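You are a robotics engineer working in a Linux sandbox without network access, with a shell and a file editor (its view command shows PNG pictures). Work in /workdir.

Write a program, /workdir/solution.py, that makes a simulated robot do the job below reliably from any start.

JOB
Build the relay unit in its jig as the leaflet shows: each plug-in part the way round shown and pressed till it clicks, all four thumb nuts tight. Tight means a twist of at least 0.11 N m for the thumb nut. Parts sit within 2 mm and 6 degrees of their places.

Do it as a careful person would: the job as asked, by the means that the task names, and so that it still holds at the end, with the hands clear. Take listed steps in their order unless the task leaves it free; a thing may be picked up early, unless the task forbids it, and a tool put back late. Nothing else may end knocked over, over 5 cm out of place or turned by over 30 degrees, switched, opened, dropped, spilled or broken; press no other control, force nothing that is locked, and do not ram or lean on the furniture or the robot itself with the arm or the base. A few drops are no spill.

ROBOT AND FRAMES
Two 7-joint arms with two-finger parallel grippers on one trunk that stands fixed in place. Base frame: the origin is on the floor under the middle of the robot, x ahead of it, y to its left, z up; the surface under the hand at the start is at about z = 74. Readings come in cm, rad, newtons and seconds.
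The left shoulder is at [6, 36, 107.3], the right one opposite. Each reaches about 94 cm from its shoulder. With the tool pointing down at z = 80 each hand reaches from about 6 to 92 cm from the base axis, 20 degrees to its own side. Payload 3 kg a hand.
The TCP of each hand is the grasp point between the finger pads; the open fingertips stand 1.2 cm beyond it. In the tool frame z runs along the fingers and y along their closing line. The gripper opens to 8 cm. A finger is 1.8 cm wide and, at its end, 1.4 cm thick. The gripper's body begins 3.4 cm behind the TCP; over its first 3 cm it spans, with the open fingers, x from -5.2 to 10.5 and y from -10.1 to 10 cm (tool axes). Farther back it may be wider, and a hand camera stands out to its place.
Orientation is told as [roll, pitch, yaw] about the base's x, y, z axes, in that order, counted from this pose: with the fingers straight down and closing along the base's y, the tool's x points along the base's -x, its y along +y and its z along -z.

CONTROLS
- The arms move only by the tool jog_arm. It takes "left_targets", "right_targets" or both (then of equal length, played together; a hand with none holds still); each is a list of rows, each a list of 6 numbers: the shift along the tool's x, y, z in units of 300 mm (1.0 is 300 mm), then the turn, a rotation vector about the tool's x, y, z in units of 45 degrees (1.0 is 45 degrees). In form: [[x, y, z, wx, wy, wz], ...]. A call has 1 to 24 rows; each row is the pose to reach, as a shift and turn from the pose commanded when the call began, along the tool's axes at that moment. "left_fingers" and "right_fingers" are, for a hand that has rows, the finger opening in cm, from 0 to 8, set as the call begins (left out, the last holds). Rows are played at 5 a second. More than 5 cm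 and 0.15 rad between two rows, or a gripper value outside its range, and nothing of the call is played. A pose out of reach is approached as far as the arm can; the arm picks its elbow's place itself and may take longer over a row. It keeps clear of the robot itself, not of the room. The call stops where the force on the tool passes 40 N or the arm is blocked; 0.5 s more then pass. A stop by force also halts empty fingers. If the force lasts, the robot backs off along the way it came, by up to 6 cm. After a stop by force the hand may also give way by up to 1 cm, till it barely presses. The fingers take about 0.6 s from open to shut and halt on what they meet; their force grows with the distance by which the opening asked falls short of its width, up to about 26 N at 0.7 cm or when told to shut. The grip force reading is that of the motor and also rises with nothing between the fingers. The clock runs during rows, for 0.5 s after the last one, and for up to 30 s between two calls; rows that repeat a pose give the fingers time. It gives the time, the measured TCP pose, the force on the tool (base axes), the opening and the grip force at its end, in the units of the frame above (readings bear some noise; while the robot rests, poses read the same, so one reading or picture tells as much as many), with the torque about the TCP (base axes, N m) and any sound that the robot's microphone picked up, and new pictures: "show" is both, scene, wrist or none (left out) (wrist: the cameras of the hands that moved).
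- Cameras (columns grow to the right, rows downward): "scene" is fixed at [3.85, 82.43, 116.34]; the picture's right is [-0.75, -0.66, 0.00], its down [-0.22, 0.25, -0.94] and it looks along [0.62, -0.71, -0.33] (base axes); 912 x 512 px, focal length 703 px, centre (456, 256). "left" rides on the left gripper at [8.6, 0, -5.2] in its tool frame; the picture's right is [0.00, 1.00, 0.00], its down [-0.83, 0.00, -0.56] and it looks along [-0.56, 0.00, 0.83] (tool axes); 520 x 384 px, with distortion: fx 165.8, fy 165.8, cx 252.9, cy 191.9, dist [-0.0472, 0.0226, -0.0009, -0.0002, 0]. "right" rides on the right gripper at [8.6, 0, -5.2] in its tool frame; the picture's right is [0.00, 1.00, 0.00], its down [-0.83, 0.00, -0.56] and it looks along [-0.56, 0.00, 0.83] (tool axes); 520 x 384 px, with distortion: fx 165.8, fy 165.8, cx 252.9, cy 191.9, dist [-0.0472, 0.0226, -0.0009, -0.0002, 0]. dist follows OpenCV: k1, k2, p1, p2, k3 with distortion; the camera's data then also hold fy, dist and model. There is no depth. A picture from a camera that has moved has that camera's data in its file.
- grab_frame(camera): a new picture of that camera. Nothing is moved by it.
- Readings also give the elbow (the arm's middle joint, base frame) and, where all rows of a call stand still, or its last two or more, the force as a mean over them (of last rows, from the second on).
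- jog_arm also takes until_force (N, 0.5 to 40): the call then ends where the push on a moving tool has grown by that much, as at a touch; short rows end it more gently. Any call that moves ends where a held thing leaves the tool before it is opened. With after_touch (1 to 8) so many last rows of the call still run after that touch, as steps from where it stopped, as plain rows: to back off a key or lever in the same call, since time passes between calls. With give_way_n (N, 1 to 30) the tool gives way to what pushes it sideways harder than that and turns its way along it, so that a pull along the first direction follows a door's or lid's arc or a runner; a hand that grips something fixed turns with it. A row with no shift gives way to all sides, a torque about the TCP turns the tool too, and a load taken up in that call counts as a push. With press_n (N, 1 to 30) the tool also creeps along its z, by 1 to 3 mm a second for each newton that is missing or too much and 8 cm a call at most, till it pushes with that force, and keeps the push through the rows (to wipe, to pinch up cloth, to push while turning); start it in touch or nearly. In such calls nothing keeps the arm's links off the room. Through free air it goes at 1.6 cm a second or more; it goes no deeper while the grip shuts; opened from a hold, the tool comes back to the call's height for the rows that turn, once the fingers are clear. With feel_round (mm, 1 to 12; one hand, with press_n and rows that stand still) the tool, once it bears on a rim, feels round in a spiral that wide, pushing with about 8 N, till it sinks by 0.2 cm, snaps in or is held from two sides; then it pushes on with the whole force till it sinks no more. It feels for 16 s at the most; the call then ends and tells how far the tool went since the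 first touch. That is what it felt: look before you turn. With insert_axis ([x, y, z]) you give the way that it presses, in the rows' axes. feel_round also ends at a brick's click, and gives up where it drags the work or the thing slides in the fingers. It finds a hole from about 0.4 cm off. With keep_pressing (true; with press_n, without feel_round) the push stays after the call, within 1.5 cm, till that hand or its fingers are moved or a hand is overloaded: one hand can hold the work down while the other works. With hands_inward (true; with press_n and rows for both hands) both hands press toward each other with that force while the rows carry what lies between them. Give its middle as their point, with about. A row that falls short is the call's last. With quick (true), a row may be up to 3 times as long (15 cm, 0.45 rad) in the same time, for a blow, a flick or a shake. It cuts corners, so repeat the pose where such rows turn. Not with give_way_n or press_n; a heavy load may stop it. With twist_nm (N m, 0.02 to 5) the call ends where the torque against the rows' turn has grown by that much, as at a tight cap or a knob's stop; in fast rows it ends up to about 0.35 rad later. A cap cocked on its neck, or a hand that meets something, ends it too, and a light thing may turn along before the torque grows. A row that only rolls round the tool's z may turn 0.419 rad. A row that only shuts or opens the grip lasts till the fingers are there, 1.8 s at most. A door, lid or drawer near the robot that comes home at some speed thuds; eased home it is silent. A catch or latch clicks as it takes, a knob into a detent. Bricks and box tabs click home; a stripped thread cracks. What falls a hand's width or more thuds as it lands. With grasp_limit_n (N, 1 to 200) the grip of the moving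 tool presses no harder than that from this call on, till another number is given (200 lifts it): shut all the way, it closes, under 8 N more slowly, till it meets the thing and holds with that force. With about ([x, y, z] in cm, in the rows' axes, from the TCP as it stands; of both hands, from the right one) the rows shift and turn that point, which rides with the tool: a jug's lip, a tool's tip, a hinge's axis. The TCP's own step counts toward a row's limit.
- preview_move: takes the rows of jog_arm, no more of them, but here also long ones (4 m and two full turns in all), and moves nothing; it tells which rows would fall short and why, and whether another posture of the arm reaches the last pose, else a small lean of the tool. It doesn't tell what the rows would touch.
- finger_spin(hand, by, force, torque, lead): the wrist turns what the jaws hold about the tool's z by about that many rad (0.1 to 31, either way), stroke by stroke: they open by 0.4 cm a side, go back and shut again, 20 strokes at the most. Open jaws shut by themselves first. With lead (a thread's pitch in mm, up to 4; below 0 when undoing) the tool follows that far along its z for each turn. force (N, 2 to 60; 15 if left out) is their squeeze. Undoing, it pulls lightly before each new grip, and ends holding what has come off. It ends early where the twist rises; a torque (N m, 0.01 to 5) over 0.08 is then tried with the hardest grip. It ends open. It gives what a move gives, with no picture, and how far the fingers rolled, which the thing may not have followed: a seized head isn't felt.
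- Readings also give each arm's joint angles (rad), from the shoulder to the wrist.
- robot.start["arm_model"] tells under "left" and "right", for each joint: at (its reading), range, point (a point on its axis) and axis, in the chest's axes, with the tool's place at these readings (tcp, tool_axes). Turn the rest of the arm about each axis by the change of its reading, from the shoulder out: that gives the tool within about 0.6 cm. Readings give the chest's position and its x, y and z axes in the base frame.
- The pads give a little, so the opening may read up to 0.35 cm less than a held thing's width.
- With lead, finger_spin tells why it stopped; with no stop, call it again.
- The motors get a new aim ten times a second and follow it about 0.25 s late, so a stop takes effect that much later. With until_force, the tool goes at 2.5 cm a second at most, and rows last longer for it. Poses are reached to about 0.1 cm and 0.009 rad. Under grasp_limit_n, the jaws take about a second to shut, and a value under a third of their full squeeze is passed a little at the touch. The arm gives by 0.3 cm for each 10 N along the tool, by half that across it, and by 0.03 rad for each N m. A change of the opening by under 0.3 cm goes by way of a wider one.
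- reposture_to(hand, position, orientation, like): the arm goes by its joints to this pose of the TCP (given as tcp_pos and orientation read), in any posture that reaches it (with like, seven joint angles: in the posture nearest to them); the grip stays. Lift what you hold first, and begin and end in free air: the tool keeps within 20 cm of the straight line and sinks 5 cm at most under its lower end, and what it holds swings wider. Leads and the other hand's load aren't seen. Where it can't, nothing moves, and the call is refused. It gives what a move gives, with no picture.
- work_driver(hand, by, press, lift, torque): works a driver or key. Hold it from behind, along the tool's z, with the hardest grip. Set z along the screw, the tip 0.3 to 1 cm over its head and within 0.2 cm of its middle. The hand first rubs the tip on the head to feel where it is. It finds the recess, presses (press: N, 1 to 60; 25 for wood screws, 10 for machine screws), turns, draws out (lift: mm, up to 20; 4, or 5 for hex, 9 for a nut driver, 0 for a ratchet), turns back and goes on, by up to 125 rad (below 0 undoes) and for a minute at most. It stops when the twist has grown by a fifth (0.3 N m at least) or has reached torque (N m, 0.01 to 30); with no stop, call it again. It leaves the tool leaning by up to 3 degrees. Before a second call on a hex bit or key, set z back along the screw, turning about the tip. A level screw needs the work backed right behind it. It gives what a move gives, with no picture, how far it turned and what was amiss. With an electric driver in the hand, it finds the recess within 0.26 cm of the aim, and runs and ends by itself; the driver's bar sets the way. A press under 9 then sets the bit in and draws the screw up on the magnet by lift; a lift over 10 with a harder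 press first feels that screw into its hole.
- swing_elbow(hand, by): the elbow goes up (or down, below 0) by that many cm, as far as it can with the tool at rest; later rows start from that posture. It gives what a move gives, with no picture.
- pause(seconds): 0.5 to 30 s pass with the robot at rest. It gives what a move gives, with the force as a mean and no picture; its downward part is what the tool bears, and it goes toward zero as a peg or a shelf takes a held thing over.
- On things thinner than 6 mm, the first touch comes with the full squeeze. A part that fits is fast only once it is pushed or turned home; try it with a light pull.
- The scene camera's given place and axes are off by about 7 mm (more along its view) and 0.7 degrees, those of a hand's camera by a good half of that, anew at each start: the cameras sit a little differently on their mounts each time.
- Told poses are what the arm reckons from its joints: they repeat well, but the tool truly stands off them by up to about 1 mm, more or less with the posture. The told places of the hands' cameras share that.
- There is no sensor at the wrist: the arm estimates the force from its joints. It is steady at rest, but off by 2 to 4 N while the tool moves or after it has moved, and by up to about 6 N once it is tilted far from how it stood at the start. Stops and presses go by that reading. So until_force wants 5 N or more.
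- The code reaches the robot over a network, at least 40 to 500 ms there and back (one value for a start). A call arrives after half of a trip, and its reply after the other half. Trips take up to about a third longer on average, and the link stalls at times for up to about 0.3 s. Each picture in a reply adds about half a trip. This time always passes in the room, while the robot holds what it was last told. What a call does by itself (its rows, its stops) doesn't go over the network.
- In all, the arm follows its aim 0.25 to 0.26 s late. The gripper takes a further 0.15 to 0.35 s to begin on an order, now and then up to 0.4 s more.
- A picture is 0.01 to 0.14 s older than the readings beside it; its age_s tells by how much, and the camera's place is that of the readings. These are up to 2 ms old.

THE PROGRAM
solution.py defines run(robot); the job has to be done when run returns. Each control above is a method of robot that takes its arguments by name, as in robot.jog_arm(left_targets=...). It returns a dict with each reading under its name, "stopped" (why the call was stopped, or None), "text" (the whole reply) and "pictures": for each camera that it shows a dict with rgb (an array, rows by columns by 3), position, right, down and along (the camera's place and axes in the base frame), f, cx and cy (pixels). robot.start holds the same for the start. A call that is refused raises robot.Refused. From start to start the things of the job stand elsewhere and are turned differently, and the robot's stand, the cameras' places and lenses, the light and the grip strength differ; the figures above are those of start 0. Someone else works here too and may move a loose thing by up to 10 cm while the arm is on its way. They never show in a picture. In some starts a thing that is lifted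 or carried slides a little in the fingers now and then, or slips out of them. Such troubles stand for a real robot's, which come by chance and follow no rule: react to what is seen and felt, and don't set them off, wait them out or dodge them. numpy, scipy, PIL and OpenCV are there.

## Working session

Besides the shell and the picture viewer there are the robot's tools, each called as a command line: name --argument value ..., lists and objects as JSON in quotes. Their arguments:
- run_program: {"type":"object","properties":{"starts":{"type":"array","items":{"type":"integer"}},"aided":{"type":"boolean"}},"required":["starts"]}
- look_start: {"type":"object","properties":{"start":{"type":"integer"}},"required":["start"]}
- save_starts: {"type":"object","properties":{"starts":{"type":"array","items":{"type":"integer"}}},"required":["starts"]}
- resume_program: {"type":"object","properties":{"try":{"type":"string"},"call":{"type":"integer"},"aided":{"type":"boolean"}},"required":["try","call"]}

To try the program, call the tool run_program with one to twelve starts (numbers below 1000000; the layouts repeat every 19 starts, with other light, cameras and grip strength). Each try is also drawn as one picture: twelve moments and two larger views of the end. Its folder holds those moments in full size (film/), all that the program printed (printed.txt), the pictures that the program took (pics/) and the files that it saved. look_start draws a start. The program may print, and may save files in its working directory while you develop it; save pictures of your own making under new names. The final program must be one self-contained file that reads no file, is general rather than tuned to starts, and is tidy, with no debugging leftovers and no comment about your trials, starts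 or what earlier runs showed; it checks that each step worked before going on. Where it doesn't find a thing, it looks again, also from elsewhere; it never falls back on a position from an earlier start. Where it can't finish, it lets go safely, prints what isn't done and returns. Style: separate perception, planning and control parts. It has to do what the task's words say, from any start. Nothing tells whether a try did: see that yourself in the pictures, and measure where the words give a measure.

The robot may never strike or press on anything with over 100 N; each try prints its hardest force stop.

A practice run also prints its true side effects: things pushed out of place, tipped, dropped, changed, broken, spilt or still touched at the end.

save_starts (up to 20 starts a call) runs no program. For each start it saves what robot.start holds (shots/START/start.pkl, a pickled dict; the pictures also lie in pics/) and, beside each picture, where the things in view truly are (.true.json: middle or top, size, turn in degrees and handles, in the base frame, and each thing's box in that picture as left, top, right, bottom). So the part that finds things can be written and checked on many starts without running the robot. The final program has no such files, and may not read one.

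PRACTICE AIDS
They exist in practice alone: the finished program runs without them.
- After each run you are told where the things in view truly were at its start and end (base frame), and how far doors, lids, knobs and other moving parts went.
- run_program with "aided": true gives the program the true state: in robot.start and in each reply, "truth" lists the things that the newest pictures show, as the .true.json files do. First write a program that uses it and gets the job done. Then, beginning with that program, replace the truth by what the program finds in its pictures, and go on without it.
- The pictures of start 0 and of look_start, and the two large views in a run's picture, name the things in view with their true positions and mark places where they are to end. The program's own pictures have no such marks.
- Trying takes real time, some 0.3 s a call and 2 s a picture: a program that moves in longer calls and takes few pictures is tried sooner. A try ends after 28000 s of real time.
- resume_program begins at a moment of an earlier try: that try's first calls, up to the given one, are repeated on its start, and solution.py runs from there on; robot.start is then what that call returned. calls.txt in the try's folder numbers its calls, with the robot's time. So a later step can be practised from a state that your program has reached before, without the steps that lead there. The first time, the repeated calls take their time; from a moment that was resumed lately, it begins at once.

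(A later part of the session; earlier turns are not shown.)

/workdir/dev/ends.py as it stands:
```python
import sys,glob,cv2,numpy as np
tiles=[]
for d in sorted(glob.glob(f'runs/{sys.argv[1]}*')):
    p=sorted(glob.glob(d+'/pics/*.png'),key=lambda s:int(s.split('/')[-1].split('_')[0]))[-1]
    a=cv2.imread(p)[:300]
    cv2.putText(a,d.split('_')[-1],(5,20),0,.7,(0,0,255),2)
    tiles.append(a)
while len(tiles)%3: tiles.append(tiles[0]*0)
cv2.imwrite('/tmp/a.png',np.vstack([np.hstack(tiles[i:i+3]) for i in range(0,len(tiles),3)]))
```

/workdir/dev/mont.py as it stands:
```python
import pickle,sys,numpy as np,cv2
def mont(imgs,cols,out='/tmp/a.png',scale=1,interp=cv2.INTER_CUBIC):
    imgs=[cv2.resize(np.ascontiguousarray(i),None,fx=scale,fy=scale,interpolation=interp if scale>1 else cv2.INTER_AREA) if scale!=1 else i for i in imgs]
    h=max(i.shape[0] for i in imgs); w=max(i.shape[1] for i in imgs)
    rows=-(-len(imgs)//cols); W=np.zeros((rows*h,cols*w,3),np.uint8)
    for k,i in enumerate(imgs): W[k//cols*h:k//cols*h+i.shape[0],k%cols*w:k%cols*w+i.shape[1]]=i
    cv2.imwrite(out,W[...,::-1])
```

```bash
cd /workdir; cat src/d_finding.py; cat src/b_catalogue.py
```

```text
LIKELY, CERTAIN = 0.5, 0.72


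def plan_view(view, frame, width, depth, cell):
    """The picture as seen from above on a frame's x-y plane, and where it has anything to show."""
    x, y = np.meshgrid(spread(width / 2, cell), spread(depth / 2, cell))
    points = carry(frame, np.stack([x, y, 0 * x], -1))
    pixels = view.project(points)
    return view.sample(pixels), view.contains(pixels), points


def mat_gains(view, bench, others, otherwise=None):
    """Gains that give the bench mat its true colour, if enough of it shows."""
    x, y = np.meshgrid(np.arange(MAT_LEFT + 2, MAT_RIGHT - 2), np.arange(BENCH_FRONT, BENCH_BACK - 2))
    points = carry(bench, np.c_[x.ravel(), y.ravel(), np.zeros(x.size)])
    points = points[length(points - view.eye) < 15 + 1.2 * (view.eye[2] - bench[2, 3])]
    points = points[view.sees(points, others, margin=15)]
    if len(points) < 40:
        return otherwise
    return np.float32(MAT_COLOUR / np.median(view.sample(view.project(points)[None])[0] / view.gains, 0))


def find_jig(views, table):
    """The jig is a bright plate in a dark frame; its studs tell the front from the back."""
    cell, guesses = 0.5, []
    grid = np.stack([*np.meshgrid(spread(13, cell), spread(13, cell)), np.zeros((52, 52))], -1)
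    for view in views:
        rgb, _, points = plan_view(view, shift(62, 0, table + BASE_HEIGHT), 90, 110, cell)
        brightness = np.log(rgb.min(2) + 15)
        for yaw in range(-180, 0, 6):
            x, y, _ = np.moveaxis(abs(carry(turn(Z, -yaw), grid)), 2, 0)
            plate = (x < 8.7) & (y < 5.7)
            bars = [(x < 6.3) & (abs(y - 6.7) < 0.5), (y < 3.8) & (abs(x - 9.7) < 0.5)]
            rim = plate & ((x > 7) | (y > 4))
            means = [cv2.filter2D(brightness, -1, np.float32(mask / mask.sum()))
                     for mask in (plate, rim, *bars)]
            score = np.minimum(*means[:2]) - np.maximum(*means[2:])
            best = np.unravel_index(score.argmax(), score.shape)
            guesses.append((score[best], shift(*points[best] - [cell / 2, cell / 2, 0]) @ turn(Z, yaw)))
    guesses.sort(key=lambda guess: -guess[0])
    level = stiffness_of([2, 2, 0.2], [0.2, 0.2, 10])
    return max((fit_pose([view], JIG, guess @ turn(Z, flip), (6, 4, 3, 2, 1.5), level)
                for _, guess in guesses[:3] for flip in (0, 180) for view in views),
               key=lambda fit: fit.support)


class Ballot:
    """Lets several pictures vote on the colour of each point in a box, leaving known things out."""

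    def __init__(self, views, known, frame, low, high):
        axes = [np.arange(start, end, 0.4) for start, end in zip(low, high)]
        self.grid = np.float32(carry(frame, np.stack(np.meshgrid(*axes, indexing='ij'), -1)))
        points, self.voters = self.grid.reshape(-1, 3), []
        for view in views:
            coarse = np.stack(np.meshgrid(*(np.arange(0.5, size, 2) for size in view.size)), -1)
            free, codes = (each.reshape(coarse.shape[:2]) for each in view.trace(view.rays(coarse), known))
            pixels, ranges = view.project(points), length(points - view.eye)
            column, row = np.int16(np.clip(np.rint(pixels), 0, view.size - 1)).T
            seen = view.contains(pixels) & (ndimage.minimum_filter(free, 2)[row // 2, column // 2] > ranges - 0.6)
            weights = np.float32(20 / np.maximum(ranges[seen], 20))
            self.voters.append((view, codes, seen, row[seen], column[seen], weights))

    def shares(self, colour):
        warm = 'orange', 'yellow', 'brass'
        akin = [COLOURS.index(each) for each in ('motley', *(warm if colour in warm else [colour]))]
        total, weight = np.zeros(self.grid[..., 0].size), np.full(self.grid[..., 0].size, 0.7)
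        for view, codes, seen, row, column, weights in self.voters:
            alike = np.float32(view.likeness[..., COLOURS.index(colour)])[row, column]
            if colour == 'black' and DARK in codes:
                # Against a dark tray, only what is darker still counts.
                lightness = ndimage.uniform_filter(view.raw.mean(2), 3)
                darker = ramp(lightness[row, column] / (np.median(lightness[::2, ::2][codes == DARK]) + 1), 0.8, 0.5)
                alike *= np.where(ndimage.maximum_filter(codes == DARK, 3)[row // 2, column // 2], darker, 1)
            accounted = ndimage.maximum_filter(np.isin(codes, akin), 3)[row // 2, column // 2]
            counts = weights * (1 - accounted * ramp(alike, 0, 0.3))
            total[seen] += alike * counts
            weight[seen] += counts
        return (total / weight).reshape(self.grid.shape[:3])

    def spots(self, colour):
        """The middles of the small volumes that all pictures show in a colour, the clearest first."""
        share = self.shares(colour)
        contrast = ndimage.gaussian_filter(share, 0.7) - 0.7 * ndimage.uniform_filter(share, (15, 15, 1))
        while contrast.max() > 0.12:
            peak = np.unravel_index(contrast.argmax(), contrast.shape)
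            around = tuple(slice(max(index - 12, 0), index + 13) for index in peak[:2])
            excess = np.maximum(share[around] - 0.65 * share[peak], 0)
            blobs, _ = ndimage.label(excess > 0)
            excess *= blobs == blobs[peak[0] - around[0].start, peak[1] - around[1].start, peak[2]]
            spot = np.average(self.grid[around].reshape(-1, 3), 0, excess.ravel())
            for centre in (spot, self.grid[peak]):
                contrast[length(self.grid[:, :, 0, :2] - centre[:2]) < 1.7] = 0
            yield spot


class Patches:
    """The pixels round a spot in several pictures, for judging poses of a shape by colour."""

    def __init__(self, views, centre, radius, others):
        self.patches = []
        for view in views:
            distance = length(centre - view.eye)
            ball = view.project(centre + radius * unit(np.array(list(itertools.product((-1, 0, 1), repeat=3)))))
            low, high = np.maximum(ball.min(0), 0), np.minimum(ball.max(0), view.size)
            stride = max(1, int(np.sqrt(abs(np.prod(high - low)) / 900)))
            pixels = np.stack(np.meshgrid(*(np.arange(int(a), b, stride) for a, b in zip(low, high))), -1)
            pixels = pixels[view.contains(pixels)].astype(int)
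            if len(pixels):
                rays = view.rays(pixels)
                ranges, codes = view.trace(rays, others)
                alike = np.float32(view.likeness[pixels[:, 1], pixels[:, 0]])
                rival = np.maximum(alike[np.arange(len(codes)), codes], 0.5)
                area = (stride * distance / view.focal[0]) ** 2
                self.patches.append((view.eye, rays, ranges, (alike - 0.5 * (0.4 + rival)[:, None]) * area, area))

    def judge(self, shape, place, support=0.0):
        """A sighting whose gain is the area (square cm) that speaks for the pose less that against it."""
        gain = whole = 0.0
        for eye, rays, ranges, gains, area in self.patches:
            eye, rays = carry(inverse(place), eye), rays @ place[:3, :3]
            reach, solids = shape.cast(eye, rays)
            shown = np.flatnonzero(reach < np.minimum(ranges + 0.5, 1e3))
            codes = colour_codes(shape)[solids[shown]]
            if BLACK in codes:
                is_lit = shape.normals(eye + rays[shown] * reach[shown, None], solids[shown]) @ place[2, :3] > 0.7
                codes[is_lit & (codes == BLACK)] = DARK
            telling = codes < COLOURS.index('hole')
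            gain += gains[shown[telling], codes[telling]].sum()
            whole += area * telling.sum()
        return Sighting(place, gain, whole, support)


def best_views(views, point, others, count):
    """The nearest views that see a point, from directions that differ."""
    probes = point + 0.5 * np.vstack([np.eye(3), -X, -Y])
    merits = {view: view.sees(probes, others, 8).mean() / length(point - view.eye) ** 2 for view in views}
    chosen = []
    while len(chosen) < count and merits and max(merits.values()) > 0:
        chosen.append(max(merits, key=merits.get))
        del merits[chosen[-1]]
        for view in merits:
            merits[view] *= min(1, 0.3 + length(unit(view.eye - point) - unit(chosen[-1].eye - point)))
    return chosen


def height_under(point, others):
    """The height of the first surface under a point."""
    return point[2] - min(shape.cast(carry(inverse(place), point), -place[None, 2, :3])[0][0]
                          for shape, place in others)


def resting_turns(kind):
    """The ways that a part can lie on a level surface: a list for each side, upright first."""
    sides = [turn(X, 0), turn(X, 90), turn(X, 180), turn(Y, 90), turn(X, -90), turn(Y, -90)]
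    count = 1 if kind.is_plate else 3 - (0 in kind.symmetries) if kind.is_round else 6 - 2 * len(kind.symmetries)
    return [[turn(Z, yaw) @ side for yaw in range(0, 1 if kind.is_round and abs(side[2, 2]) > 0.5 else 360, 15)]
            for side in sides[:count]]


def mark_contrast(views, kind, place, others):
    """How much lighter the marks on a part's top are than their places after a half turn."""
    total, weight = 0.0, 1e-9
    for view in views if kind.marks else ():
        points = np.stack([carry(place @ turn(Z, spin), kind.marks) for spin in (0, 180)])
        seen = view.sees(points[0] + 0.1 * Z, others) & view.sees(points[1] + 0.1 * Z, others)
        lightness = np.log(view.sample(view.project(points)).min(2) + 10)
        towards = view.eye - points[0, 0]
        trust = ramp(unit(towards) @ place[:3, 2], 0.25, 0.7) / length(towards) ** 2
        total, weight = total + trust * (lightness[0] - lightness[1])[seen].sum(), weight + trust * seen.sum()
    return total / weight


def half_turns(kind, place):
    """The poses that differ from one by a half turn of the part's body."""
    body = kind.shape.solids[0].centre * [0, 0, 1]
    axes = [2] if kind.is_plate else [axis for axis in range(3) if axis not in kind.symmetries]
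    return [place @ turn_about(body, np.eye(3)[axis], 180) for axis in (axes[:1] if kind.symmetries else axes)]


def look_alikes(kind, place):
    """The poses in which a part fills about the same box."""
    size = kind.shape.high - kind.shape.low
    rotations = [] if kind.is_round else Rotation.create_group('O').as_matrix()
    return [place @ shift(*kind.shape.middle) @ pose(rotation) @ shift(*-kind.shape.middle)
            for rotation in rotations if np.allclose(abs(rotation @ size), size, atol=0.2)]


@dataclass(eq=False)
class Sighting:
    """A part's pose, how well the pictures' colours and edges bear it out, and how well it rests."""
    pose: np.ndarray
    gain: float
    area: float
    support: float = 0.0
    footing: float = 1.0

    @property
    def quality(self):
        return (self.support + 2 * min(self.gain / max(self.area, 1) - 0.15, 0)) * self.footing ** 0.35

    @property
    def merit(self):
        return max(self.gain, 0) * (0.1 + self.support) * self.footing * (1.15 if lean(self.pose) < 30 else 1)


def can_bear(solid):
    """Whether a solid stops a part: pins pass through holes, and motley boxes only mark room to keep out of."""
    return solid.half[:2].max() > 0.3 and solid.colour != 'motley'


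def footing(bulk, place, ground):
    """How credible a pose is: 1 where it rests on the ground, less where afloat or sunk into it."""
    if ground.distances(carry(place, [(bulk.low + bulk.high) / 2])).min() < 0.05:
        return 0.0
    if all(bulk.gap(shift(*0.2 * (Z + aside)) @ place, ground, 0.1) < -0.03 for aside in (0, X, -X, Y, -Y)):
        return 0.4
    return 0.75 if bulk.gap(place, ground, 0.4) > 0.25 else 1.0


def strongest(sightings, count):
    return sorted(sightings, key=lambda each: -each.gain)[:count]


def likeliest(*sightings):
    """The sighting with most merit; the first one wins a near tie."""
    return max(sightings, key=lambda each: each.merit * (1.05 if each is sightings[0] else 1))


def climb(patches, shape, guess):
    """Slides and turns a guess on the level while that makes its colours fit better."""
    best, size = patches.judge(shape, guess), 1.0
    while size > 0.3:
        middle = carry(best.pose, shape.middle)
        moves = [move for step in (-size, size)
                 for move in (shift(x=0.45 * step), shift(y=0.45 * step), turn_about(middle, Z, 8 * step))]
        better = max([best, *(patches.judge(shape, move @ best.pose) for move in moves)], key=lambda each: each.gain)
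        best, size = better, size * (0.5 if better is best else 0.9)
    return best


def settle(views, kind, guess, others):
    """Refines the pose of a resting part, and lays it level where the pictures allow that."""
    loose = stiffness_of([1, 1, 0.3], [10, 10, 20], guess[:3, :3].T)
    free = fit_pose(views, kind.shape, guess, (8, 6, 4, 2.5, 1.5) if kind.is_plate else (5, 3, 2, 1.5), loose, others)
    level = levelled(free.pose, kind.shape.middle)
    if free.support < 0.4 or separation(level, free.pose)[1] > (1.2 if kind.is_plate else 13):
        return free
    gap = carry(level, kind.shape.corners)[:, 2].min() - height_under(carry(level, kind.shape.middle), others)
    level[2, 3] -= gap if abs(gap) < 0.25 else 0
    firm = stiffness_of([1, 1, 0.06], [0.2, 0.2, 20], level[:3, :3].T)
    fit = fit_pose(views, kind.shape, level, (3, 2, 1.5), firm, others)
    return fit if fit.support > free.support - 0.07 else free


def nearest_twin(kind, place, reference):
    """Of the poses in which a symmetric part looks the same, the one nearest to the reference."""
    twins = [place, *(place @ turn_about(kind.shape.middle, np.eye(3)[axis], 180) for axis in kind.symmetries)]
    if kind.is_round:
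        twins = [twin @ turn(Z, heading(reference[:3, 1] @ twin[:3, :3]) - 90) for twin in twins]
    return min(twins, key=lambda twin: separation(twin, reference)[1])


def usual_twin(kind, place):
    """The twin of a pose that is nearest to upright and, if it leans, leans towards its own x."""
    return nearest_twin(kind, place, turn(Z, heading(place[:3, 2] + 1e-6 * X)) @ turn(Y, min(lean(place), 90)))


def recognise(views, kind, spot, anchor, others, hints=()):
    """The likeliest pose of a part that has its anchor point at about the spot."""
    shape, views = kind.shape, best_views(views, spot, others, 4)
    patches = Patches(views, spot, length(shape.corners - anchor).max() + 0.8, others)
    level, bulk = height_under(spot + 0.2 * Z, others), Bulk([(shape, shift())])
    ground = Bulk(others, can_bear)

    def rested(rotation):
        guess = shift(*spot) @ rotation @ shift(*-anchor)
        gap = carry(guess, bulk.points)[:, 2].min() - level
        return patches.judge(shape, shift(z=-min(gap, 0) if kind.is_plate else -gap) @ guess)

    def refined(guess):
        fit = settle(views, kind, guess, others)
        contrast = mark_contrast(views, kind, fit.pose, others)
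        place, support = fit.pose @ turn(Z, 180 * (contrast < 0)), fit.support + 0.1 * ramp(abs(contrast), 0.4, 0.9)
        return replace(patches.judge(shape, place, support), footing=footing(bulk, place, ground))

    guesses = [climb(patches, shape, max(map(rested, side), key=lambda each: each.gain).pose)
               for side in resting_turns(kind)]
    best = likeliest(*map(refined, hints),
                     *(refined(each.pose) if each.gain > -0.05 * each.area else each for each in guesses))
    if 0.25 < best.quality < 0.8 and not kind.is_plate:
        propped = [rested(turn(turn(Z, bearing)[:3, 0], angle) @ pose(each.pose[:3, :3]))
                   for each in strongest(guesses, 3) for bearing in range(0, 360, 45) for angle in (22, 45)]
        best = likeliest(best, *(refined(climb(patches, shape, each.pose).pose) for each in strongest(propped, 3)))
    if best.merit > 0:
        best = likeliest(best, *map(refined, half_turns(kind, best.pose)))
    if 0 < best.quality < 0.9 and not kind.is_plate:
        best = likeliest(best, *map(refined, look_alikes(kind, best.pose)))
    return replace(best, pose=usual_twin(kind, best.pose))


def find_parts(views, ballot, kind, count, known):
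    """Sightings of up to count parts of a kind, besides the known things."""
    sightings = []
    for telltale in (kind.shape.solids[index] for index in kind.telltales):
        taken = Bulk(known)
        spots = (spot for spot in ballot.spots(telltale.colour) if taken.distances(spot[None]).min() > 0.05)
        for spot in itertools.islice(spots, count + 6):
            if sum(each.quality > CERTAIN for each in sightings) >= count:
                break
            sighting = recognise(views, kind, spot, telltale.centre, known)
            middle = carry(sighting.pose, kind.shape.middle)
            if sighting.quality > LIKELY and taken.distances(middle[None]).min() > 0.2:
                same = [each for each in sightings if length(carry(each.pose, kind.shape.middle) - middle) < 1.1]
                sightings = [*(each for each in sightings if each not in same),
                             max([sighting, *same], key=lambda each: each.quality)]
    return sorted(sightings, key=lambda each: -each.quality)[:count]


def find_leaflet(views, bench, others):
    """The middle of the foot of the leaflet, which stands somewhere behind the jig."""
    upright = stiffness_of([5, 5, 0.1], [0.1, 0.1, 10], (bench @ LEAFLET_TILT)[:3, :3].T)
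    fits = [fit_pose(views, LEAFLET, bench @ shift(x, y) @ LEAFLET_TILT, (12, 8, 4, 2), upright, others)
            for x in range(-5, 20, 4) for y in (14, 17, 20)]
    return max(fits, key=lambda fit: fit.support).pose @ inverse(LEAFLET_TILT)


def fit_in_hand(view, kind, held, others):
    """Where a held part sits in the tool frame. It may have slid down between the pads."""
    place = view.tool @ held
    patches = Patches([view], carry(place, kind.shape.middle) - 0.6 * Z, kind.shape.radius + 1, others)

    def fitted(slide, play):
        between_pads = stiffness_of([0.05, 0.08, play], [0.5, 0.6, 0.5], held[:3, :3].T)
        fit = fit_pose([view], kind.shape, shift(z=-slide) @ place, (4, 2.5, 1.5, 1.5), between_pads, others)
        return patches.judge(kind.shape, fit.pose, fit.support)

    def evidence(sighting):
        return sighting.support + (0 if kind.is_plate else sighting.gain / max(sighting.area, 0.5))

    firm = fitted(0, 0.1)
    slid = max((fitted(slide, 0.3) for slide in np.arange(-0.3, 1.3, 0.3)), key=evidence)
    best = slid if evidence(slid) > evidence(firm) + 0.1 else firm
    return Fit(inverse(view.tool) @ best.pose, best.support)


# =============================================================================================
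# Catalogue. Each thing's frame has the axes of the leaflet's view from above: x to the right,
# y to the back. The origin lies under a small part's foot, and on the top face of a plate.
# =============================================================================================

STUDS = [(-7.1, 4.6), (7.1, 4.6), (-7.8, -4.6), (7.8, -4.6)]
STUD_HEIGHT, COLLAR_HEIGHT, BASE_HEIGHT = 6.0, 0.8, 1.2
BOARD_THICKNESS, COVER_THICKNESS, SPACER_HEIGHT = 0.16, 0.3, 4.0
SIDES = (-1, 1)

JIG = Shape([
    box('black', 0, 0, 20.92, 14.92, -BASE_HEIGHT + 0.04, -0.45),
    box('white', 0, 0, 17.92, 11.93, -0.45, 0),
    *(cylinder('brass', x, y, 1.12, 0, COLLAR_HEIGHT) for x, y in STUDS),
    cylinder('brass', 0, 0, 1.0, 0, COLLAR_HEIGHT),
    *(cylinder('grey', x, y, 0.48, COLLAR_HEIGHT, STUD_HEIGHT) for x, y in STUDS),
    *(box('white', 8.26 * a, 6.53 * b, 3.44, 0.9, -0.45, 0.25) for a in SIDES for b in SIDES),
    *(box('white', 9.53 * a, 5.05 * b, 0.9, 2.06, -0.45, 0.25) for a in SIDES for b in SIDES),
], pitch=0.5)

BOARD = Shape([
    box('green', 0, 0, 17, 11, -BOARD_THICKNESS, 0),
    box('blue', 0, -0.4, 2.36, 2.36, 0, 2.8),
    box('black', 0, -4.35, 1.18, 0.78, 0, 0.12),
    *(cylinder('brass', x, y, 0.98, 0, 0.01) for x, y in STUDS),
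    *(cylinder('any', x, y, 0.55, 0, 0.02) for x, y in STUDS),
    *(box('black', x, 3.1, 1.44, 2.86, 0, 0.66) for x in (-4.5, -1.5, 1.5, 4.5)),
    *(box('green', x, -4.4, 3.24, 1.44, 0, 0.66) for x in (-3.2, 3.2)),
    box('yellow', -6.4, -0.8, 1.02, 2.84, 0, 1.05),
    box('red', -3.7, -0.8, 1.02, 2.84, 0, 1.05),
    box('purple', 3.6, -0.8, 1.08, 3.44, 0, 1.03),
    box('white', 6.6, -0.8, 1.65, 2.8, 0, 1.0),
], pitch=0.35)

COVER = Shape([
    box('any', 0, 0, 17.96, 11.96, -COVER_THICKNESS + 0.03, 0),
    box('dark', 0, 0, 4.3, 1.12, 0, 1.78),
    box('yellow', 0, -4.75, 6.0, 1.36, 0, 0.02),
    *(cylinder('hole', x, y, 0.66, 0, 0.02) for x, y in STUDS),
], pitch=0.35)

RELAY = Shape([box('orange', 0, 0, 1.25, 2.86, 0.62, 2.88), box('dark', 0, 0, 0.98, 2.46, 0, 0.62),
               box('white', 0, 0.95, 0.8, 0.68, 2.88, 2.98)])
RED_FUSE, YELLOW_FUSE = (Shape([
    box(colour, 0, 0, 0.85, 2.85, 0.62, 2.66), box('grey', 0, 0, 0.6, 2.36, 0, 0.62),
    *(box('grey', 0, side, 0.26, 0.4, 2.66, 2.69) for side in SIDES)]) for colour in ('red', 'yellow'))
CARD = Shape([box('purple', -0.26, 0, 0.18, 3.38, 0.6, 3.46), box('purple', 0.09, 0, 0.52, 3.38, 0.6, 1.09),
              box('grey', 0.095, 0, 0.53, 2.77, 1.09, 3.15), box('dark', 0, 0, 0.54, 2.96, 0, 0.6)])
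CONVERTER = Shape([box('black', 0, 0, 1.55, 2.65, 0.62, 2.56), box('black', 0, 0, 1.25, 2.26, 0, 0.62),
                   cylinder('white', 0, 0.7, 0.71, 2.57, 2.6), box('dark', 0, 0, 1.55, 2.65, 2.56, 2.57)])
PLUG = Shape([box('green', 0, 0, 3.15, 1.45, 0.62, 2.37), box('dark', 0, 0, 2.86, 1.06, 0, 0.62),
              *(cylinder('mark', x, 0.22, 0.28, 2.37, 2.41) for x in spread(1.5, 0.5))])
SPACER = Shape([cylinder('white', 0, 0, 1.19, 0, SPACER_HEIGHT),
                cylinder('dark', 0, 0, 0.53, -0.01, SPACER_HEIGHT + 0.01)])
NUT = Shape([cylinder('brass', 0, 0, 1.96, 0.38, 1.28), cylinder('brass', 0, 0, 1.2, 0, 0.38),
             cylinder('dark', 0, 0, 0.49, -0.01, 1.29)])


@dataclass(eq=False)
class Kind:
    """A sort of part.

    Seats are where its origin belongs, told from the top of the base; entry is how far above a
    seat it meets its socket or stud. Telltales are the solids whose colours give it away, and the
    handle is what the fingers may grip. A half turn about any of the symmetries changes nothing.
    """
    name: str
    shape: Shape
    seats: list
    entry: float
    clicks: bool = True
    symmetries: tuple = ()
    telltales: tuple = (0,)
    handle: Solid = None

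    def __post_init__(self):
        self.handle = self.handle or self.shape.solids[0]
        self.is_plate, self.is_round = self.shape.radius > 5, self.handle.is_round
        self.marks = [solid.centre for solid in self.shape.solids
                      if self.clicks and solid.colour in ('white', 'mark')]


BOARD_TOP = COLLAR_HEIGHT + BOARD_THICKNESS
SOCKET_FLOOR = BOARD_TOP + 0.35
COVER_TOP = BOARD_TOP + SPACER_HEIGHT + COVER_THICKNESS
MAIN_BOARD = Kind('main board', BOARD, [(0, 0, BOARD_TOP)], STUD_HEIGHT - COLLAR_HEIGHT, clicks=False,
                  telltales=(1,), handle=BOARD.solids[1])
GUARD_COVER = Kind('guard cover', COVER, [(0, 0, COVER_TOP)], STUD_HEIGHT - COVER_TOP + COVER_THICKNESS,
                   clicks=False, telltales=(2, 1), handle=COVER.solids[1])
THUMB_NUT = Kind('thumb nut', NUT, [(*stud, COVER_TOP) for stud in STUDS], STUD_HEIGHT - COVER_TOP,
                 clicks=False, symmetries=(2,))
BUILD_ORDER = [
    MAIN_BOARD,
    Kind('relay', RELAY, [(x, 3.1, SOCKET_FLOOR) for x in (-4.5, -1.5, 1.5, 4.5)], 0.31),
    Kind('red fuse', RED_FUSE, [(-3.7, -0.8, SOCKET_FLOOR)], 0.7, symmetries=(2,)),
    Kind('yellow fuse', YELLOW_FUSE, [(-6.4, -0.8, SOCKET_FLOOR)], 0.7, symmetries=(2,)),
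    Kind('logic card', CARD, [(3.6, -0.8, SOCKET_FLOOR)], 0.68, handle=box('any', 0, 0, 0.7, 3.3, 1.09, 3.17)),
    Kind('power converter', CONVERTER, [(6.6, -0.8, SOCKET_FLOOR)], 0.65, telltales=(0, 2)),
    Kind('terminal plug', PLUG, [(x, -4.4, SOCKET_FLOOR) for x in (-3.2, 3.2)], 0.31),
    Kind('spacer', SPACER, [(*stud, BOARD_TOP) for stud in STUDS], STUD_HEIGHT - BOARD_TOP, clicks=False,
         symmetries=(0, 1, 2)),
    GUARD_COVER,
    THUMB_NUT,
]

# What is fixed to the bench around the jig, told from the point of the bench top under the jig.
BENCH_FRONT, BENCH_BACK, BENCH_LEFT, BENCH_RIGHT = -39.0, 38.0, -56.0, 62.0
MAT_LEFT, MAT_RIGHT = -41.0, 55.0
TRAY_HEIGHT = 0.5
BENCH_TOP = Shape([box('any', 0, -1.5, 240, 80, -3, 0)], pitch=50)
WALL = Shape([box('any', 0, 43.5, 240, 10, 0, 120)], pitch=50)
TRAYS = Shape([
    box('dark', -26, -4.5, 19, 17, -1, TRAY_HEIGHT), box('dark', 26, -8, 19, 10, -1, TRAY_HEIGHT),
    *(cylinder('grey', x, -5.5, 0.35, TRAY_HEIGHT, 1.8) for x in (18.8, 23.6, 28.4, 33.2)),
    *(box('black', x, y, 1, 12, 0, 1) for x, y in ((-31, 13.5), (-21, 13.5), (21, 6.5), (31, 6.5))),
    box('black', -26, 13.5, 9, 2, 0, 0.2), box('black', 26, 6.5, 9, 2, 0, 0.2),
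    *(box('grey', 11.6 * side, 0, 2.2, 2.3, -1, 0.22) for side in SIDES),
    *(cylinder('grey', 11.7 * side, 0, 0.9, 0.22, 0.45) for side in SIDES)], pitch=0.8)
POCKETS = [*((x, 6, 1.75, 3.15) for x in (-7.2, -2.4, 2.4, 7.2)), (-7.2, 0, 1.35, 3.15), (-2.4, 0, 1.35, 3.15),
           (2.4, 0, 1.35, 3.75), (7.2, 0, 1.95, 3.05), (-4, -6, 3.55, 1.75), (4, -6, 3.55, 1.75)]
POCKET_RIMS = Shape([
    box('dark', x + a * (width - 0.3) / 2, y + b * (depth - 0.3) / 2, 0.3 if a else width, 0.3 if b else depth,
        TRAY_HEIGHT, 0.93)
    for x, y, width, depth in POCKETS for a, b in ((1, 0), (-1, 0), (0, 1), (0, -1))], pitch=50)
NEIGHBOUR = Shape([box('motley', -68.3, -5.2, 40, 15.2, 0, 1.2), box('motley', -73, -4, 38, 16, 0, 5.5),
                   box('motley', -68.6, 12, 40, 13, 0, 1.5)], pitch=50)
LEAFLET, LEAFLET_TILT = Shape([box('white', 0, 0, 42.0, 0.02, 0, 30.0)], pitch=1), turn(X, -28)
LEAFLET_BULK = [(Shape([box('motley', 0, 0.25, 42.6, 0.7, -0.4, 30.3)], pitch=50), LEAFLET_TILT),
                (Shape([box('motley', 0, 7.5, 42.4, 15, 0, 0.3), box('motley', 0, 11.5, 22, 8, 0, 13)], pitch=50),
                 shift())]
FURNITURE = [(BENCH_TOP, shift()), (WALL, shift()), (TRAYS, shift()), (POCKET_RIMS, shift(-26, -4.5)),
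             (NEIGHBOUR, shift()), *((shape, shift(-70.8, 18.4) @ place) for shape, place in LEAFLET_BULK)]

# The hand, in the tool frame.
DOWN = pose(np.diag([-1.0, 1.0, -1.0]))
HAND_CAMERA = turn(Y, -34.2) @ turn(Z, 90)
HAND_CAMERA[:3, 3] = 8.63, 0, -5.2
PALM = Shape([box('any', 0, 0, 4.0, 20.4, -6.0, -3.45), box('any', 0, 0, 5.4, 20.8, -12.8, -6.0),
              box('any', -3.9, 0, 2.7, 3.4, -8.5, -4.7), box('any', 0, 0, 7.6, 19, -15.5, -11.2),
              cylinder('any', 0, 0, 9.2, -27, -11.0)], pitch=50)
HAND_BODY = [
    (PALM, shift()),
    (Shape([box('any', 0, 0, 2.7, 2.7, -2.9, -0.3)], pitch=50), HAND_CAMERA),
    (Shape([box('any', 3, 0, 7, 1.2, -0.6, 0.6)], pitch=50), shift(3, 0, -9.7) @ turn(Y, -24))]


@functools.lru_cache
def fingers(opening, margin=0.0):
    tiers = ((1.8, 1.36, -1.1, 1.2 + margin), (2.0, 2.0, -2.0, -1.1), (2.1, 2.65, -3.6, -2.0))
    return Shape([box('any', 0, side * (opening + thick + margin) / 2, wide + 2 * margin,
                      thick + margin, low, high)
                  for side in SIDES for wide, thick, low, high in tiers], pitch=50)
```

```bash
cd /workdir; python3 dev/ends.py 038; ls runs | tail -15; cat runs/038*76*/printed.txt; cat dev/ed.py; cat dev/bad.sh
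```

```text
037_start68
037_start69
037_start70
038_start71
038_start72
038_start73
038_start74
038_start75
038_start76
038_start77
038_start78
038_start79
038_start80
038_start81
038_start82
Setback: stopped in row 9 (left hand): the held thing left the tool.
Setback: the spacer slipped out of the fingers.
Setback: no spacer is found where it can be taken.
Setback: no spacer is found where it can be taken.
Setback: no spacer is found where it can be taken.
Setback: no spacer is found where it can be taken.
Stopped: a spacer could not be fitted. Not fitted: 1 x spacer, 1 x guard cover, 4 x thumb nut.
def sub(f,*pairs):
    f=f if '/' in f else __import__('glob').glob('/workdir/src/'+f+'_*.py')[0]
    s=open(f).read()
    for a,b in zip(pairs[::2],pairs[1::2]):
        assert s.count(a)==1,(f,a,s.count(a)); s=s.replace(a,b)
    open(f,'w').write(s)
#!/bin/bash
# bad.sh RUNPREFIX [maxlines] : moves that had a setback other than a test drop
for d in /workdir/runs/$1*; do r=$(basename $d); echo "-- $r $(grep -c DROP $d/log.txt) drops"; python3 /workdir/dev/brief.py $r | sed -e 's/ DROP.*test drop\./ DROP/' -e 's/ !relay unit is built.//' | grep -E '!|F|NONE|D- D- D- D-|(board|cover).*DROP' | cut -c1-170 | head -${2:-14}; done
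```

View /tmp/a.png

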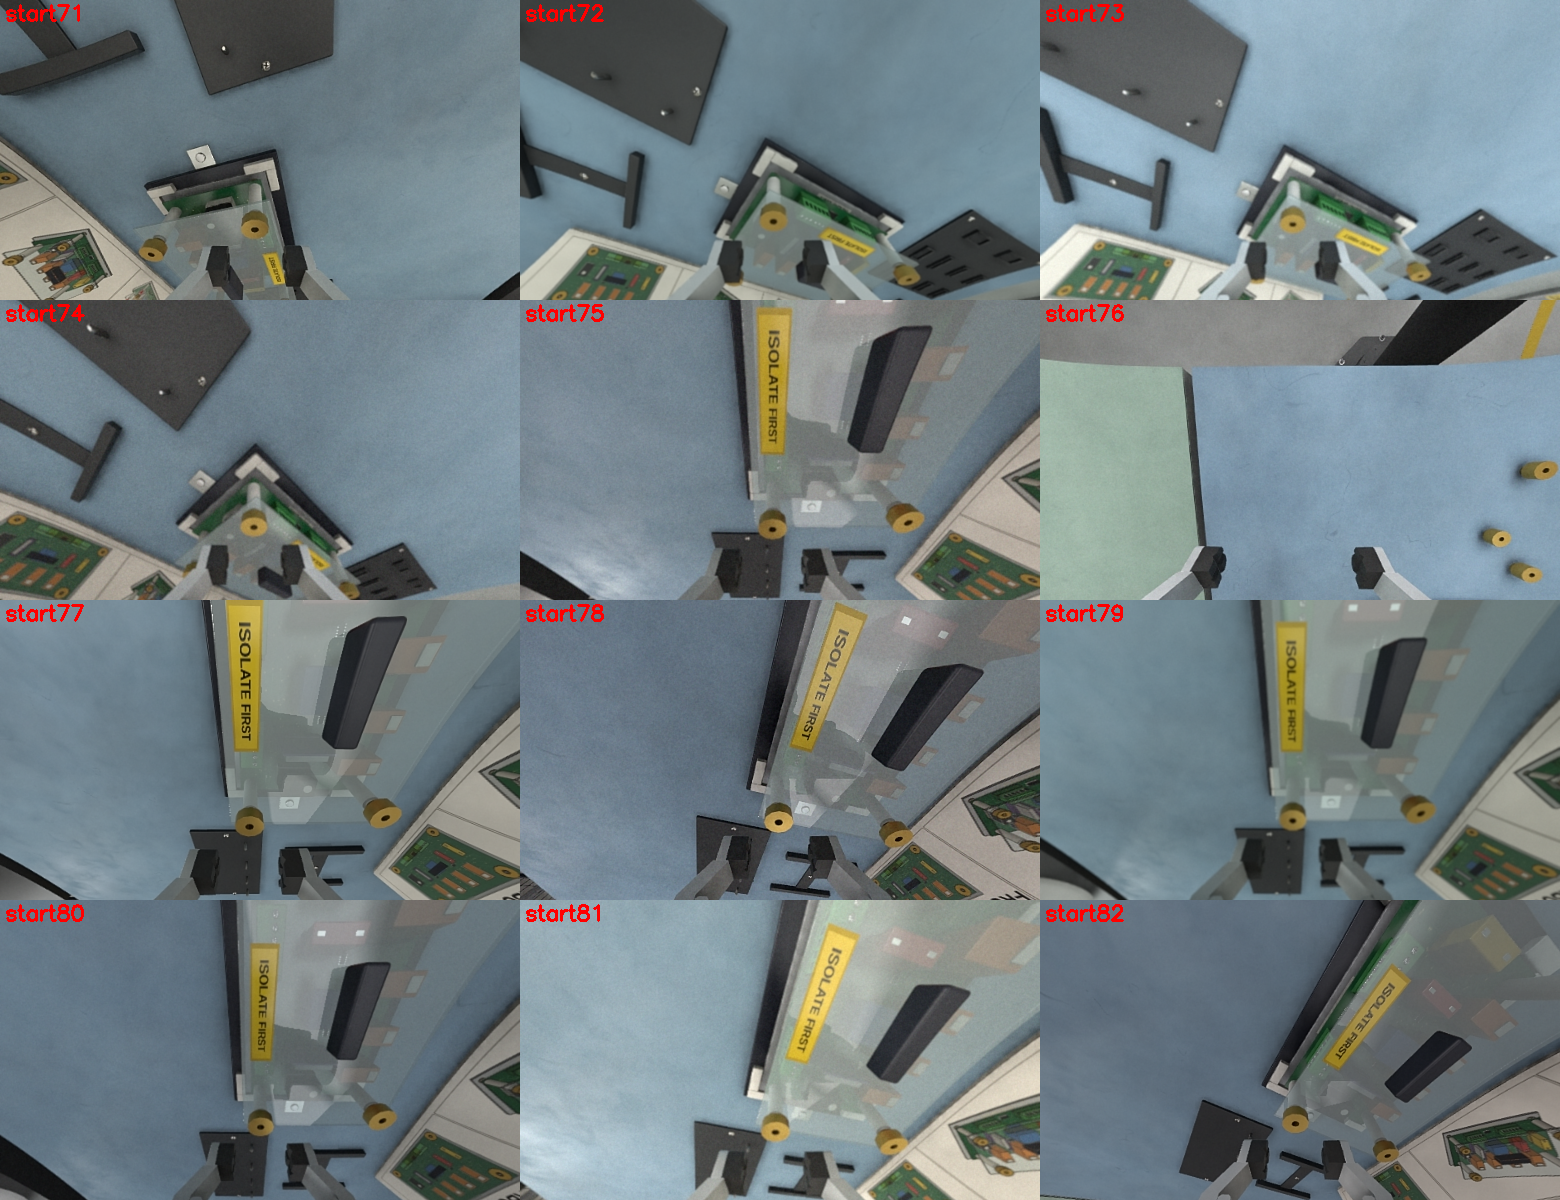

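```bash
cd /workdir; cat dev/lib.py; ls runs | cut -d_ -f1 | uniq | tr '\n' ' '; for d in runs/03[0-7]*; do [ -d $d/v ] && echo $d $(ls $d/v | wc -l); done | tail -30; df -h . | tail -1
```

```text
import sys,glob,pickle,json,time,os
os.environ.setdefault('OPENBLAS_NUM_THREADS','1')
sys.path.insert(0,'/workdir/dev')
from mont import mont
for _f in sorted(glob.glob('/workdir/src/*.py')): exec(compile(open(_f).read(),_f,'exec'))
np.set_printoptions(precision=3,suppress=True,linewidth=170)
def overlay(view,items,zoom=4,pad=12,others=(),size=None):
    px=np.vstack([view.project(carry(p,s.corners)) for s,p in items])
    lo=np.clip(px.min(0)-pad,0,view.size-8).astype(int); hi=np.maximum(np.clip(px.max(0)+pad,0,view.size).astype(int),lo+8)
    if size: zoom=size/max(hi-lo)
    im=cv2.resize(view.raw[lo[1]:hi[1],lo[0]:hi[0]],None,fx=zoom,fy=zoom,interpolation=cv2.INTER_CUBIC)
    for s,p in items:
        e=visible_edges(view,s,p,others)
        if e is None: continue
        for q in e[1]:
            c=((q-lo+.5)*zoom-.5); cv2.circle(im,(int(c[0]*8),int(c[1]*8)),5,(255,0,255),-1,cv2.LINE_AA,3)
    return im[::-1,::-1].copy()
def shape_fit(groups,make,par,free,mounts,iters=(4,3,2,1.5,1.5),fit_mount=False,vsd=(.05,.1),verbose=True,psd=[2,2,2,.3,.3,.3]):
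    """groups: list of [views,pose]; joint fit of poses, per-view error, shape parameters, mounts"""
    par=dict(par); cams=sorted(mounts); V=[(g,v) for g in range(len(groups)) for v in groups[g][0]]
    dv=np.zeros((len(V),6)); n=6*len(groups)+6*len(cams)+6*len(V)+len(free); o1=6*len(groups); o2=o1+6*len(cams); o3=o2+6*len(V)
    for reach in iters:
        sh=make(par); alt=[make(dict(par,**{k:par[k]+1e-2})) for k in free]; J=[];O=[];W=[]
        for i,(g,v) in enumerate(V):
            key=getattr(v,'key',v.side)
            v.pose=v.told@mounts[key]@from_step(dv[i]); P=groups[g][1]
            m=match_edges(v,sh,P,reach)
            if m is None: continue
            j=np.zeros((len(m.points),n)); j[:,6*g:6*g+6]=leverage(m,P); c=cams.index(key)
            j[:,o1+6*c:o1+6*c+6]=j[:,o2+6*i:o2+6*i+6]=-leverage(m,v.pose)
            loc=carry(inverse(P),m.points); u=(loc-sh.centres[m.solids])/sh.halves[m.solids]
            for k,a in enumerate(alt): j[:,o3+k]=(((a.centres[m.solids]+u*a.halves[m.solids]-loc)/1e-2)*(m.slopes@P[:3,:3])).sum(1)
            J.append(j);O.append(m.offsets);W.append(m.weights)
        J=np.vstack(J);O=np.concatenate(O);W=np.concatenate(W)
        sd=np.r_[list(psd)*len(groups),([.4]*3+[.01]*3 if fit_mount else [1e-6]*6)*len(cams),([vsd[0]]*3+[np.radians(vsd[1])]*3)*len(V),[.3]*len(free)]
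        pull=np.zeros(n); pull[o2:o3]=-dv.ravel()
        st,inf=robust_solve(J,O,W,np.diag(sd**-2.),pull,.5*reach)
        for g in range(len(groups)): groups[g][1]=groups[g][1]@from_step(st[6*g:6*g+6])
        for c,k in enumerate(cams): mounts[k]=mounts[k]@from_step(st[o1+6*c:o1+6*c+6])
        dv+=st[o2:o3].reshape(-1,6)
        for k,f in enumerate(free): par[f]+=st[o3+k]
    e=np.sqrt(np.diag(np.linalg.inv(inf)))
    if verbose: print('res %.3f'%(1.48*np.median(abs(O-J@st)[W>.2])),' '.join('%s=%.3f(%.0f)'%(f,par[f],1000*e[o3+k]) for k,f in enumerate(free)))
    return par,dv
def survey(k):
    return pickle.load(open(sorted(glob.glob('/workdir/runs/01[0-2]_start%d/shots.pkl'%k))[-1],'rb'))
LAYOUTS=sorted(int(p.split('start')[1].split('/')[0]) for p in glob.glob('/workdir/runs/01[0-2]_start*/shots.pkl'))
def survey_views(k,cal=True):
    d=survey(k); out=[]; jigs={}; furn=[(s,d['bench']@p) for s,p in FURNITURE[1:]]+[(JIG,d['bench']@shift(z=1.2))]
    C=pickle.load(open('/tmp/cal.pkl','rb')) if cal else None
    for side in ('left','right'):
        ss=[s for s in d['shots'] if s['cam']==side]
        off=np.mean([s['position']-(s['T']@HAND_CAMERA)[:3,3] for s in ss],0)
        for s in ss:
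            v=View(s,side,s['w'],off,C[k,side][0] if cal else np.eye(4)); v.name=s['name']; v.gains=mat_gains(v,d['bench'],furn); out.append(v)
        if cal: jigs[side]=C[k,side][1]
    truth={}
    for s in d['shots']:
        for t in s['truth']: truth[t['name'],round(t['centre'][0]),round(t['centre'][1])]=t
    return out,(jigs if cal else d['bench']),list(truth.values())
NAMES={'relay':'plug-in relay','spacer':'long spacer'}
def world(k):
    vs,jigs,truth=survey_views(k); jig=jigs['left']; jig=shift(*jig[:2,3],75.2)@turn(Z,heading(jig[:,0])); b=jig@shift(z=-1.2)
    for v in vs: v.pose=v.told=jig@inverse(jigs[v.side])@v.pose
    L=find_leaflet([vs[i] for i in (0,6,13)],b,[]); world.leaflet=L
    return vs,b,[(s,b@p) for s,p in FURNITURE]+[(JIG,jig)]+[(s,L@p) for s,p in LEAFLET_BULK],truth
def crop(v,c,r,size=200):
    q=v.project(c); n=r*v.focal[0]/((c-v.eye)@v.pose[:3,2]); g=np.stack(np.meshgrid(*[np.linspace(n,-n,size)]*2),-1)+q
    return np.clip(cv2.remap(v.raw,np.float32(g),None,cv2.INTER_CUBIC)*v.gains,0,255).astype(np.uint8)
KINDS={k.name:k for k in BUILD_ORDER}
def rview(run,i):
    d,s,truth=pickle.load(open('/workdir/runs/%s/v/%03d.pkl'%(run,i),'rb')); v=View.__new__(View); v.__dict__.update(d); v.truth=truth; sc=None
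    if s: sc=Scene(s[0]); sc.leaflet=s[1]; sc.parts=[Part(KINDS[n],p,q) for n,p,q in s[2]]
    v.scene=sc; return v
002 003 004 005 006 007 008 009 010 011 012 013 014 015 016 017 018 019 020 021 022 023 024 025 026 027 028 029 030 031 032 033 034 035 036 037 038 runs/036_start16 80
runs/036_start20 69
runs/036_start21 69
runs/036_start53 106
/dev/vda        252G   13G   69G  16% /
```

```bash
cd /workdir; d=runs/038_start76; ls $d; ls $d/pics | wc -l; grep -n -i 'left the\|stopped' $d/calls.txt | head -5; head -3 $d/calls.txt | cut -c1-200; ls $d/pics | grep png | tr '\n' ' ' | cut -c1-2500; for d in runs/*; do [ -d $d/v ] && echo $d $(ls $d/v | wc -l); done | tail -30; cat dev/mont.py
```

```text
calls.txt
film
film.png
pics
printed.txt
solution.py
624
1 4.0 s jog_arm
2 6.9 s jog_arm
3 7.0 s grab_frame
000_left.png 000_right.png 000_scene.png 004_left.png 009_left.png 013_left.png 018_left.png 022_left.png 025_left.png 029_left.png 032_left.png 039_right.png 043_right.png 048_right.png 052_right.png 055_right.png 059_right.png 062_right.png 069_left.png 072_left.png 082_left.png 084_left.png 091_left.png 095_left.png 098_left.png 1002_right.png 1005_right.png 1008_right.png 1011_right.png 1014_right.png 1017_right.png 1020_right.png 1023_right.png 1026_right.png 1029_right.png 1032_right.png 1035_right.png 1038_right.png 1044_left.png 1047_left.png 1050_left.png 1054_left.png 1057_left.png 1061_left.png 1065_left.png 1068_left.png 1071_left.png 1074_left.png 1077_left.png 107_left.png 1081_left.png 1084_left.png 1087_left.png 1090_left.png 1093_left.png 1099_right.png 109_left.png 1102_right.png 1107_right.png 1110_right.png 1113_right.png 1116_right.png 1119_right.png 1124_left.png 1127_left.png 1130_left.png 1133_left.png 1136_left.png 1139_left.png 1142_left.png 1145_left.png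 1148_left.png 1151_left.png 1154_left.png 1157_left.png 1160_left.png 1163_left.png 1166_left.png 1169_left.png 1172_left.png 1175_left.png 1179_left.png 1182_left.png 1187_right.png 118_left.png 1190_right.png 1193_right.png 1196_right.png 1199_right.png 1202_right.png 1205_right.png 1208_right.png 1211_right.png 1214_right.png 1217_right.png 121_left.png 1220_right.png 1223_right.png 1226_right.png 1229_right.png 1232_right.png 1235_right.png 131_left.png 133_left.png 145_right.png 148_right.png 157_right.png 170_left.png 173_left.png 181_left.png 183_left.png 191_left.png 194_left.png 197_left.png 200_left.png 208_left.png 216_left.png 219_left.png 222_left.png 225_left.png 237_left.png 240_left.png 244_left.png 249_right.png 253_right.png 256_right.png 260_right.png 263_right.png 266_right.png 269_right.png 276_right.png 285_right.png 288_right.png 296_right.png 307_left.png 310_left.png 317_left.png 320_left.png 327_left.png 330_left.png 337_left.png 339_left.png 347_left.png 350_left.png 359_left.png 366_left.png 369_left.png 376_left.png 378_left.png 386_left.png 389_left.png 396_left.png 398_left.png 406_left.png 409_left.png 416_left.png 418_left.png 426_left.png 429_left.png 436_left.png 438_left.png 446_left.png 449_left.png 457_left.png 459_left.png 469_right.png 472_right.png 480_right.png 482_right.png 488_right.png 494_left.png 498_left.png 505_left.png 507_left.png 513_left.png 517_left.png 520_left.png 528_left.png 530_left.png 536_left.png 539_left.png 542_left.
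runs/019_start29 278
runs/019_start30 299
runs/019_start31 150
runs/019_start32 266
runs/019_start33 362
runs/020_start31 155
runs/020_start34 154
runs/020_start38 141
runs/020_start39 150
runs/020_start42 158
runs/020_start46 168
runs/020_start47 190
runs/020_start51 147
runs/022_start39 0
runs/023_start39 2
runs/024_start39 2
runs/025_start39 13
runs/026_start31 178
runs/028_start34 142
runs/028_start35 129
runs/028_start36 131
runs/028_start37 179
runs/028_start40 131
runs/028_start41 152
runs/028_start43 168
runs/028_start44 149
runs/036_start16 80
runs/036_start20 69
runs/036_start21 69
runs/036_start53 106
import pickle,sys,numpy as np,cv2
def mont(imgs,cols,out='/tmp/a.png',scale=1,interp=cv2.INTER_CUBIC):
    imgs=[cv2.resize(np.ascontiguousarray(i),None,fx=scale,fy=scale,interpolation=interp if scale>1 else cv2.INTER_AREA) if scale!=1 else i for i in imgs]
    h=max(i.shape[0] for i in imgs); w=max(i.shape[1] for i in imgs)
    rows=-(-len(imgs)//cols); W=np.zeros((rows*h,cols*w,3),np.uint8)
    for k,i in enumerate(imgs): W[k//cols*h:k//cols*h+i.shape[0],k%cols*w:k%cols*w+i.shape[1]]=i
    cv2.imwrite(out,W[...,::-1])
```

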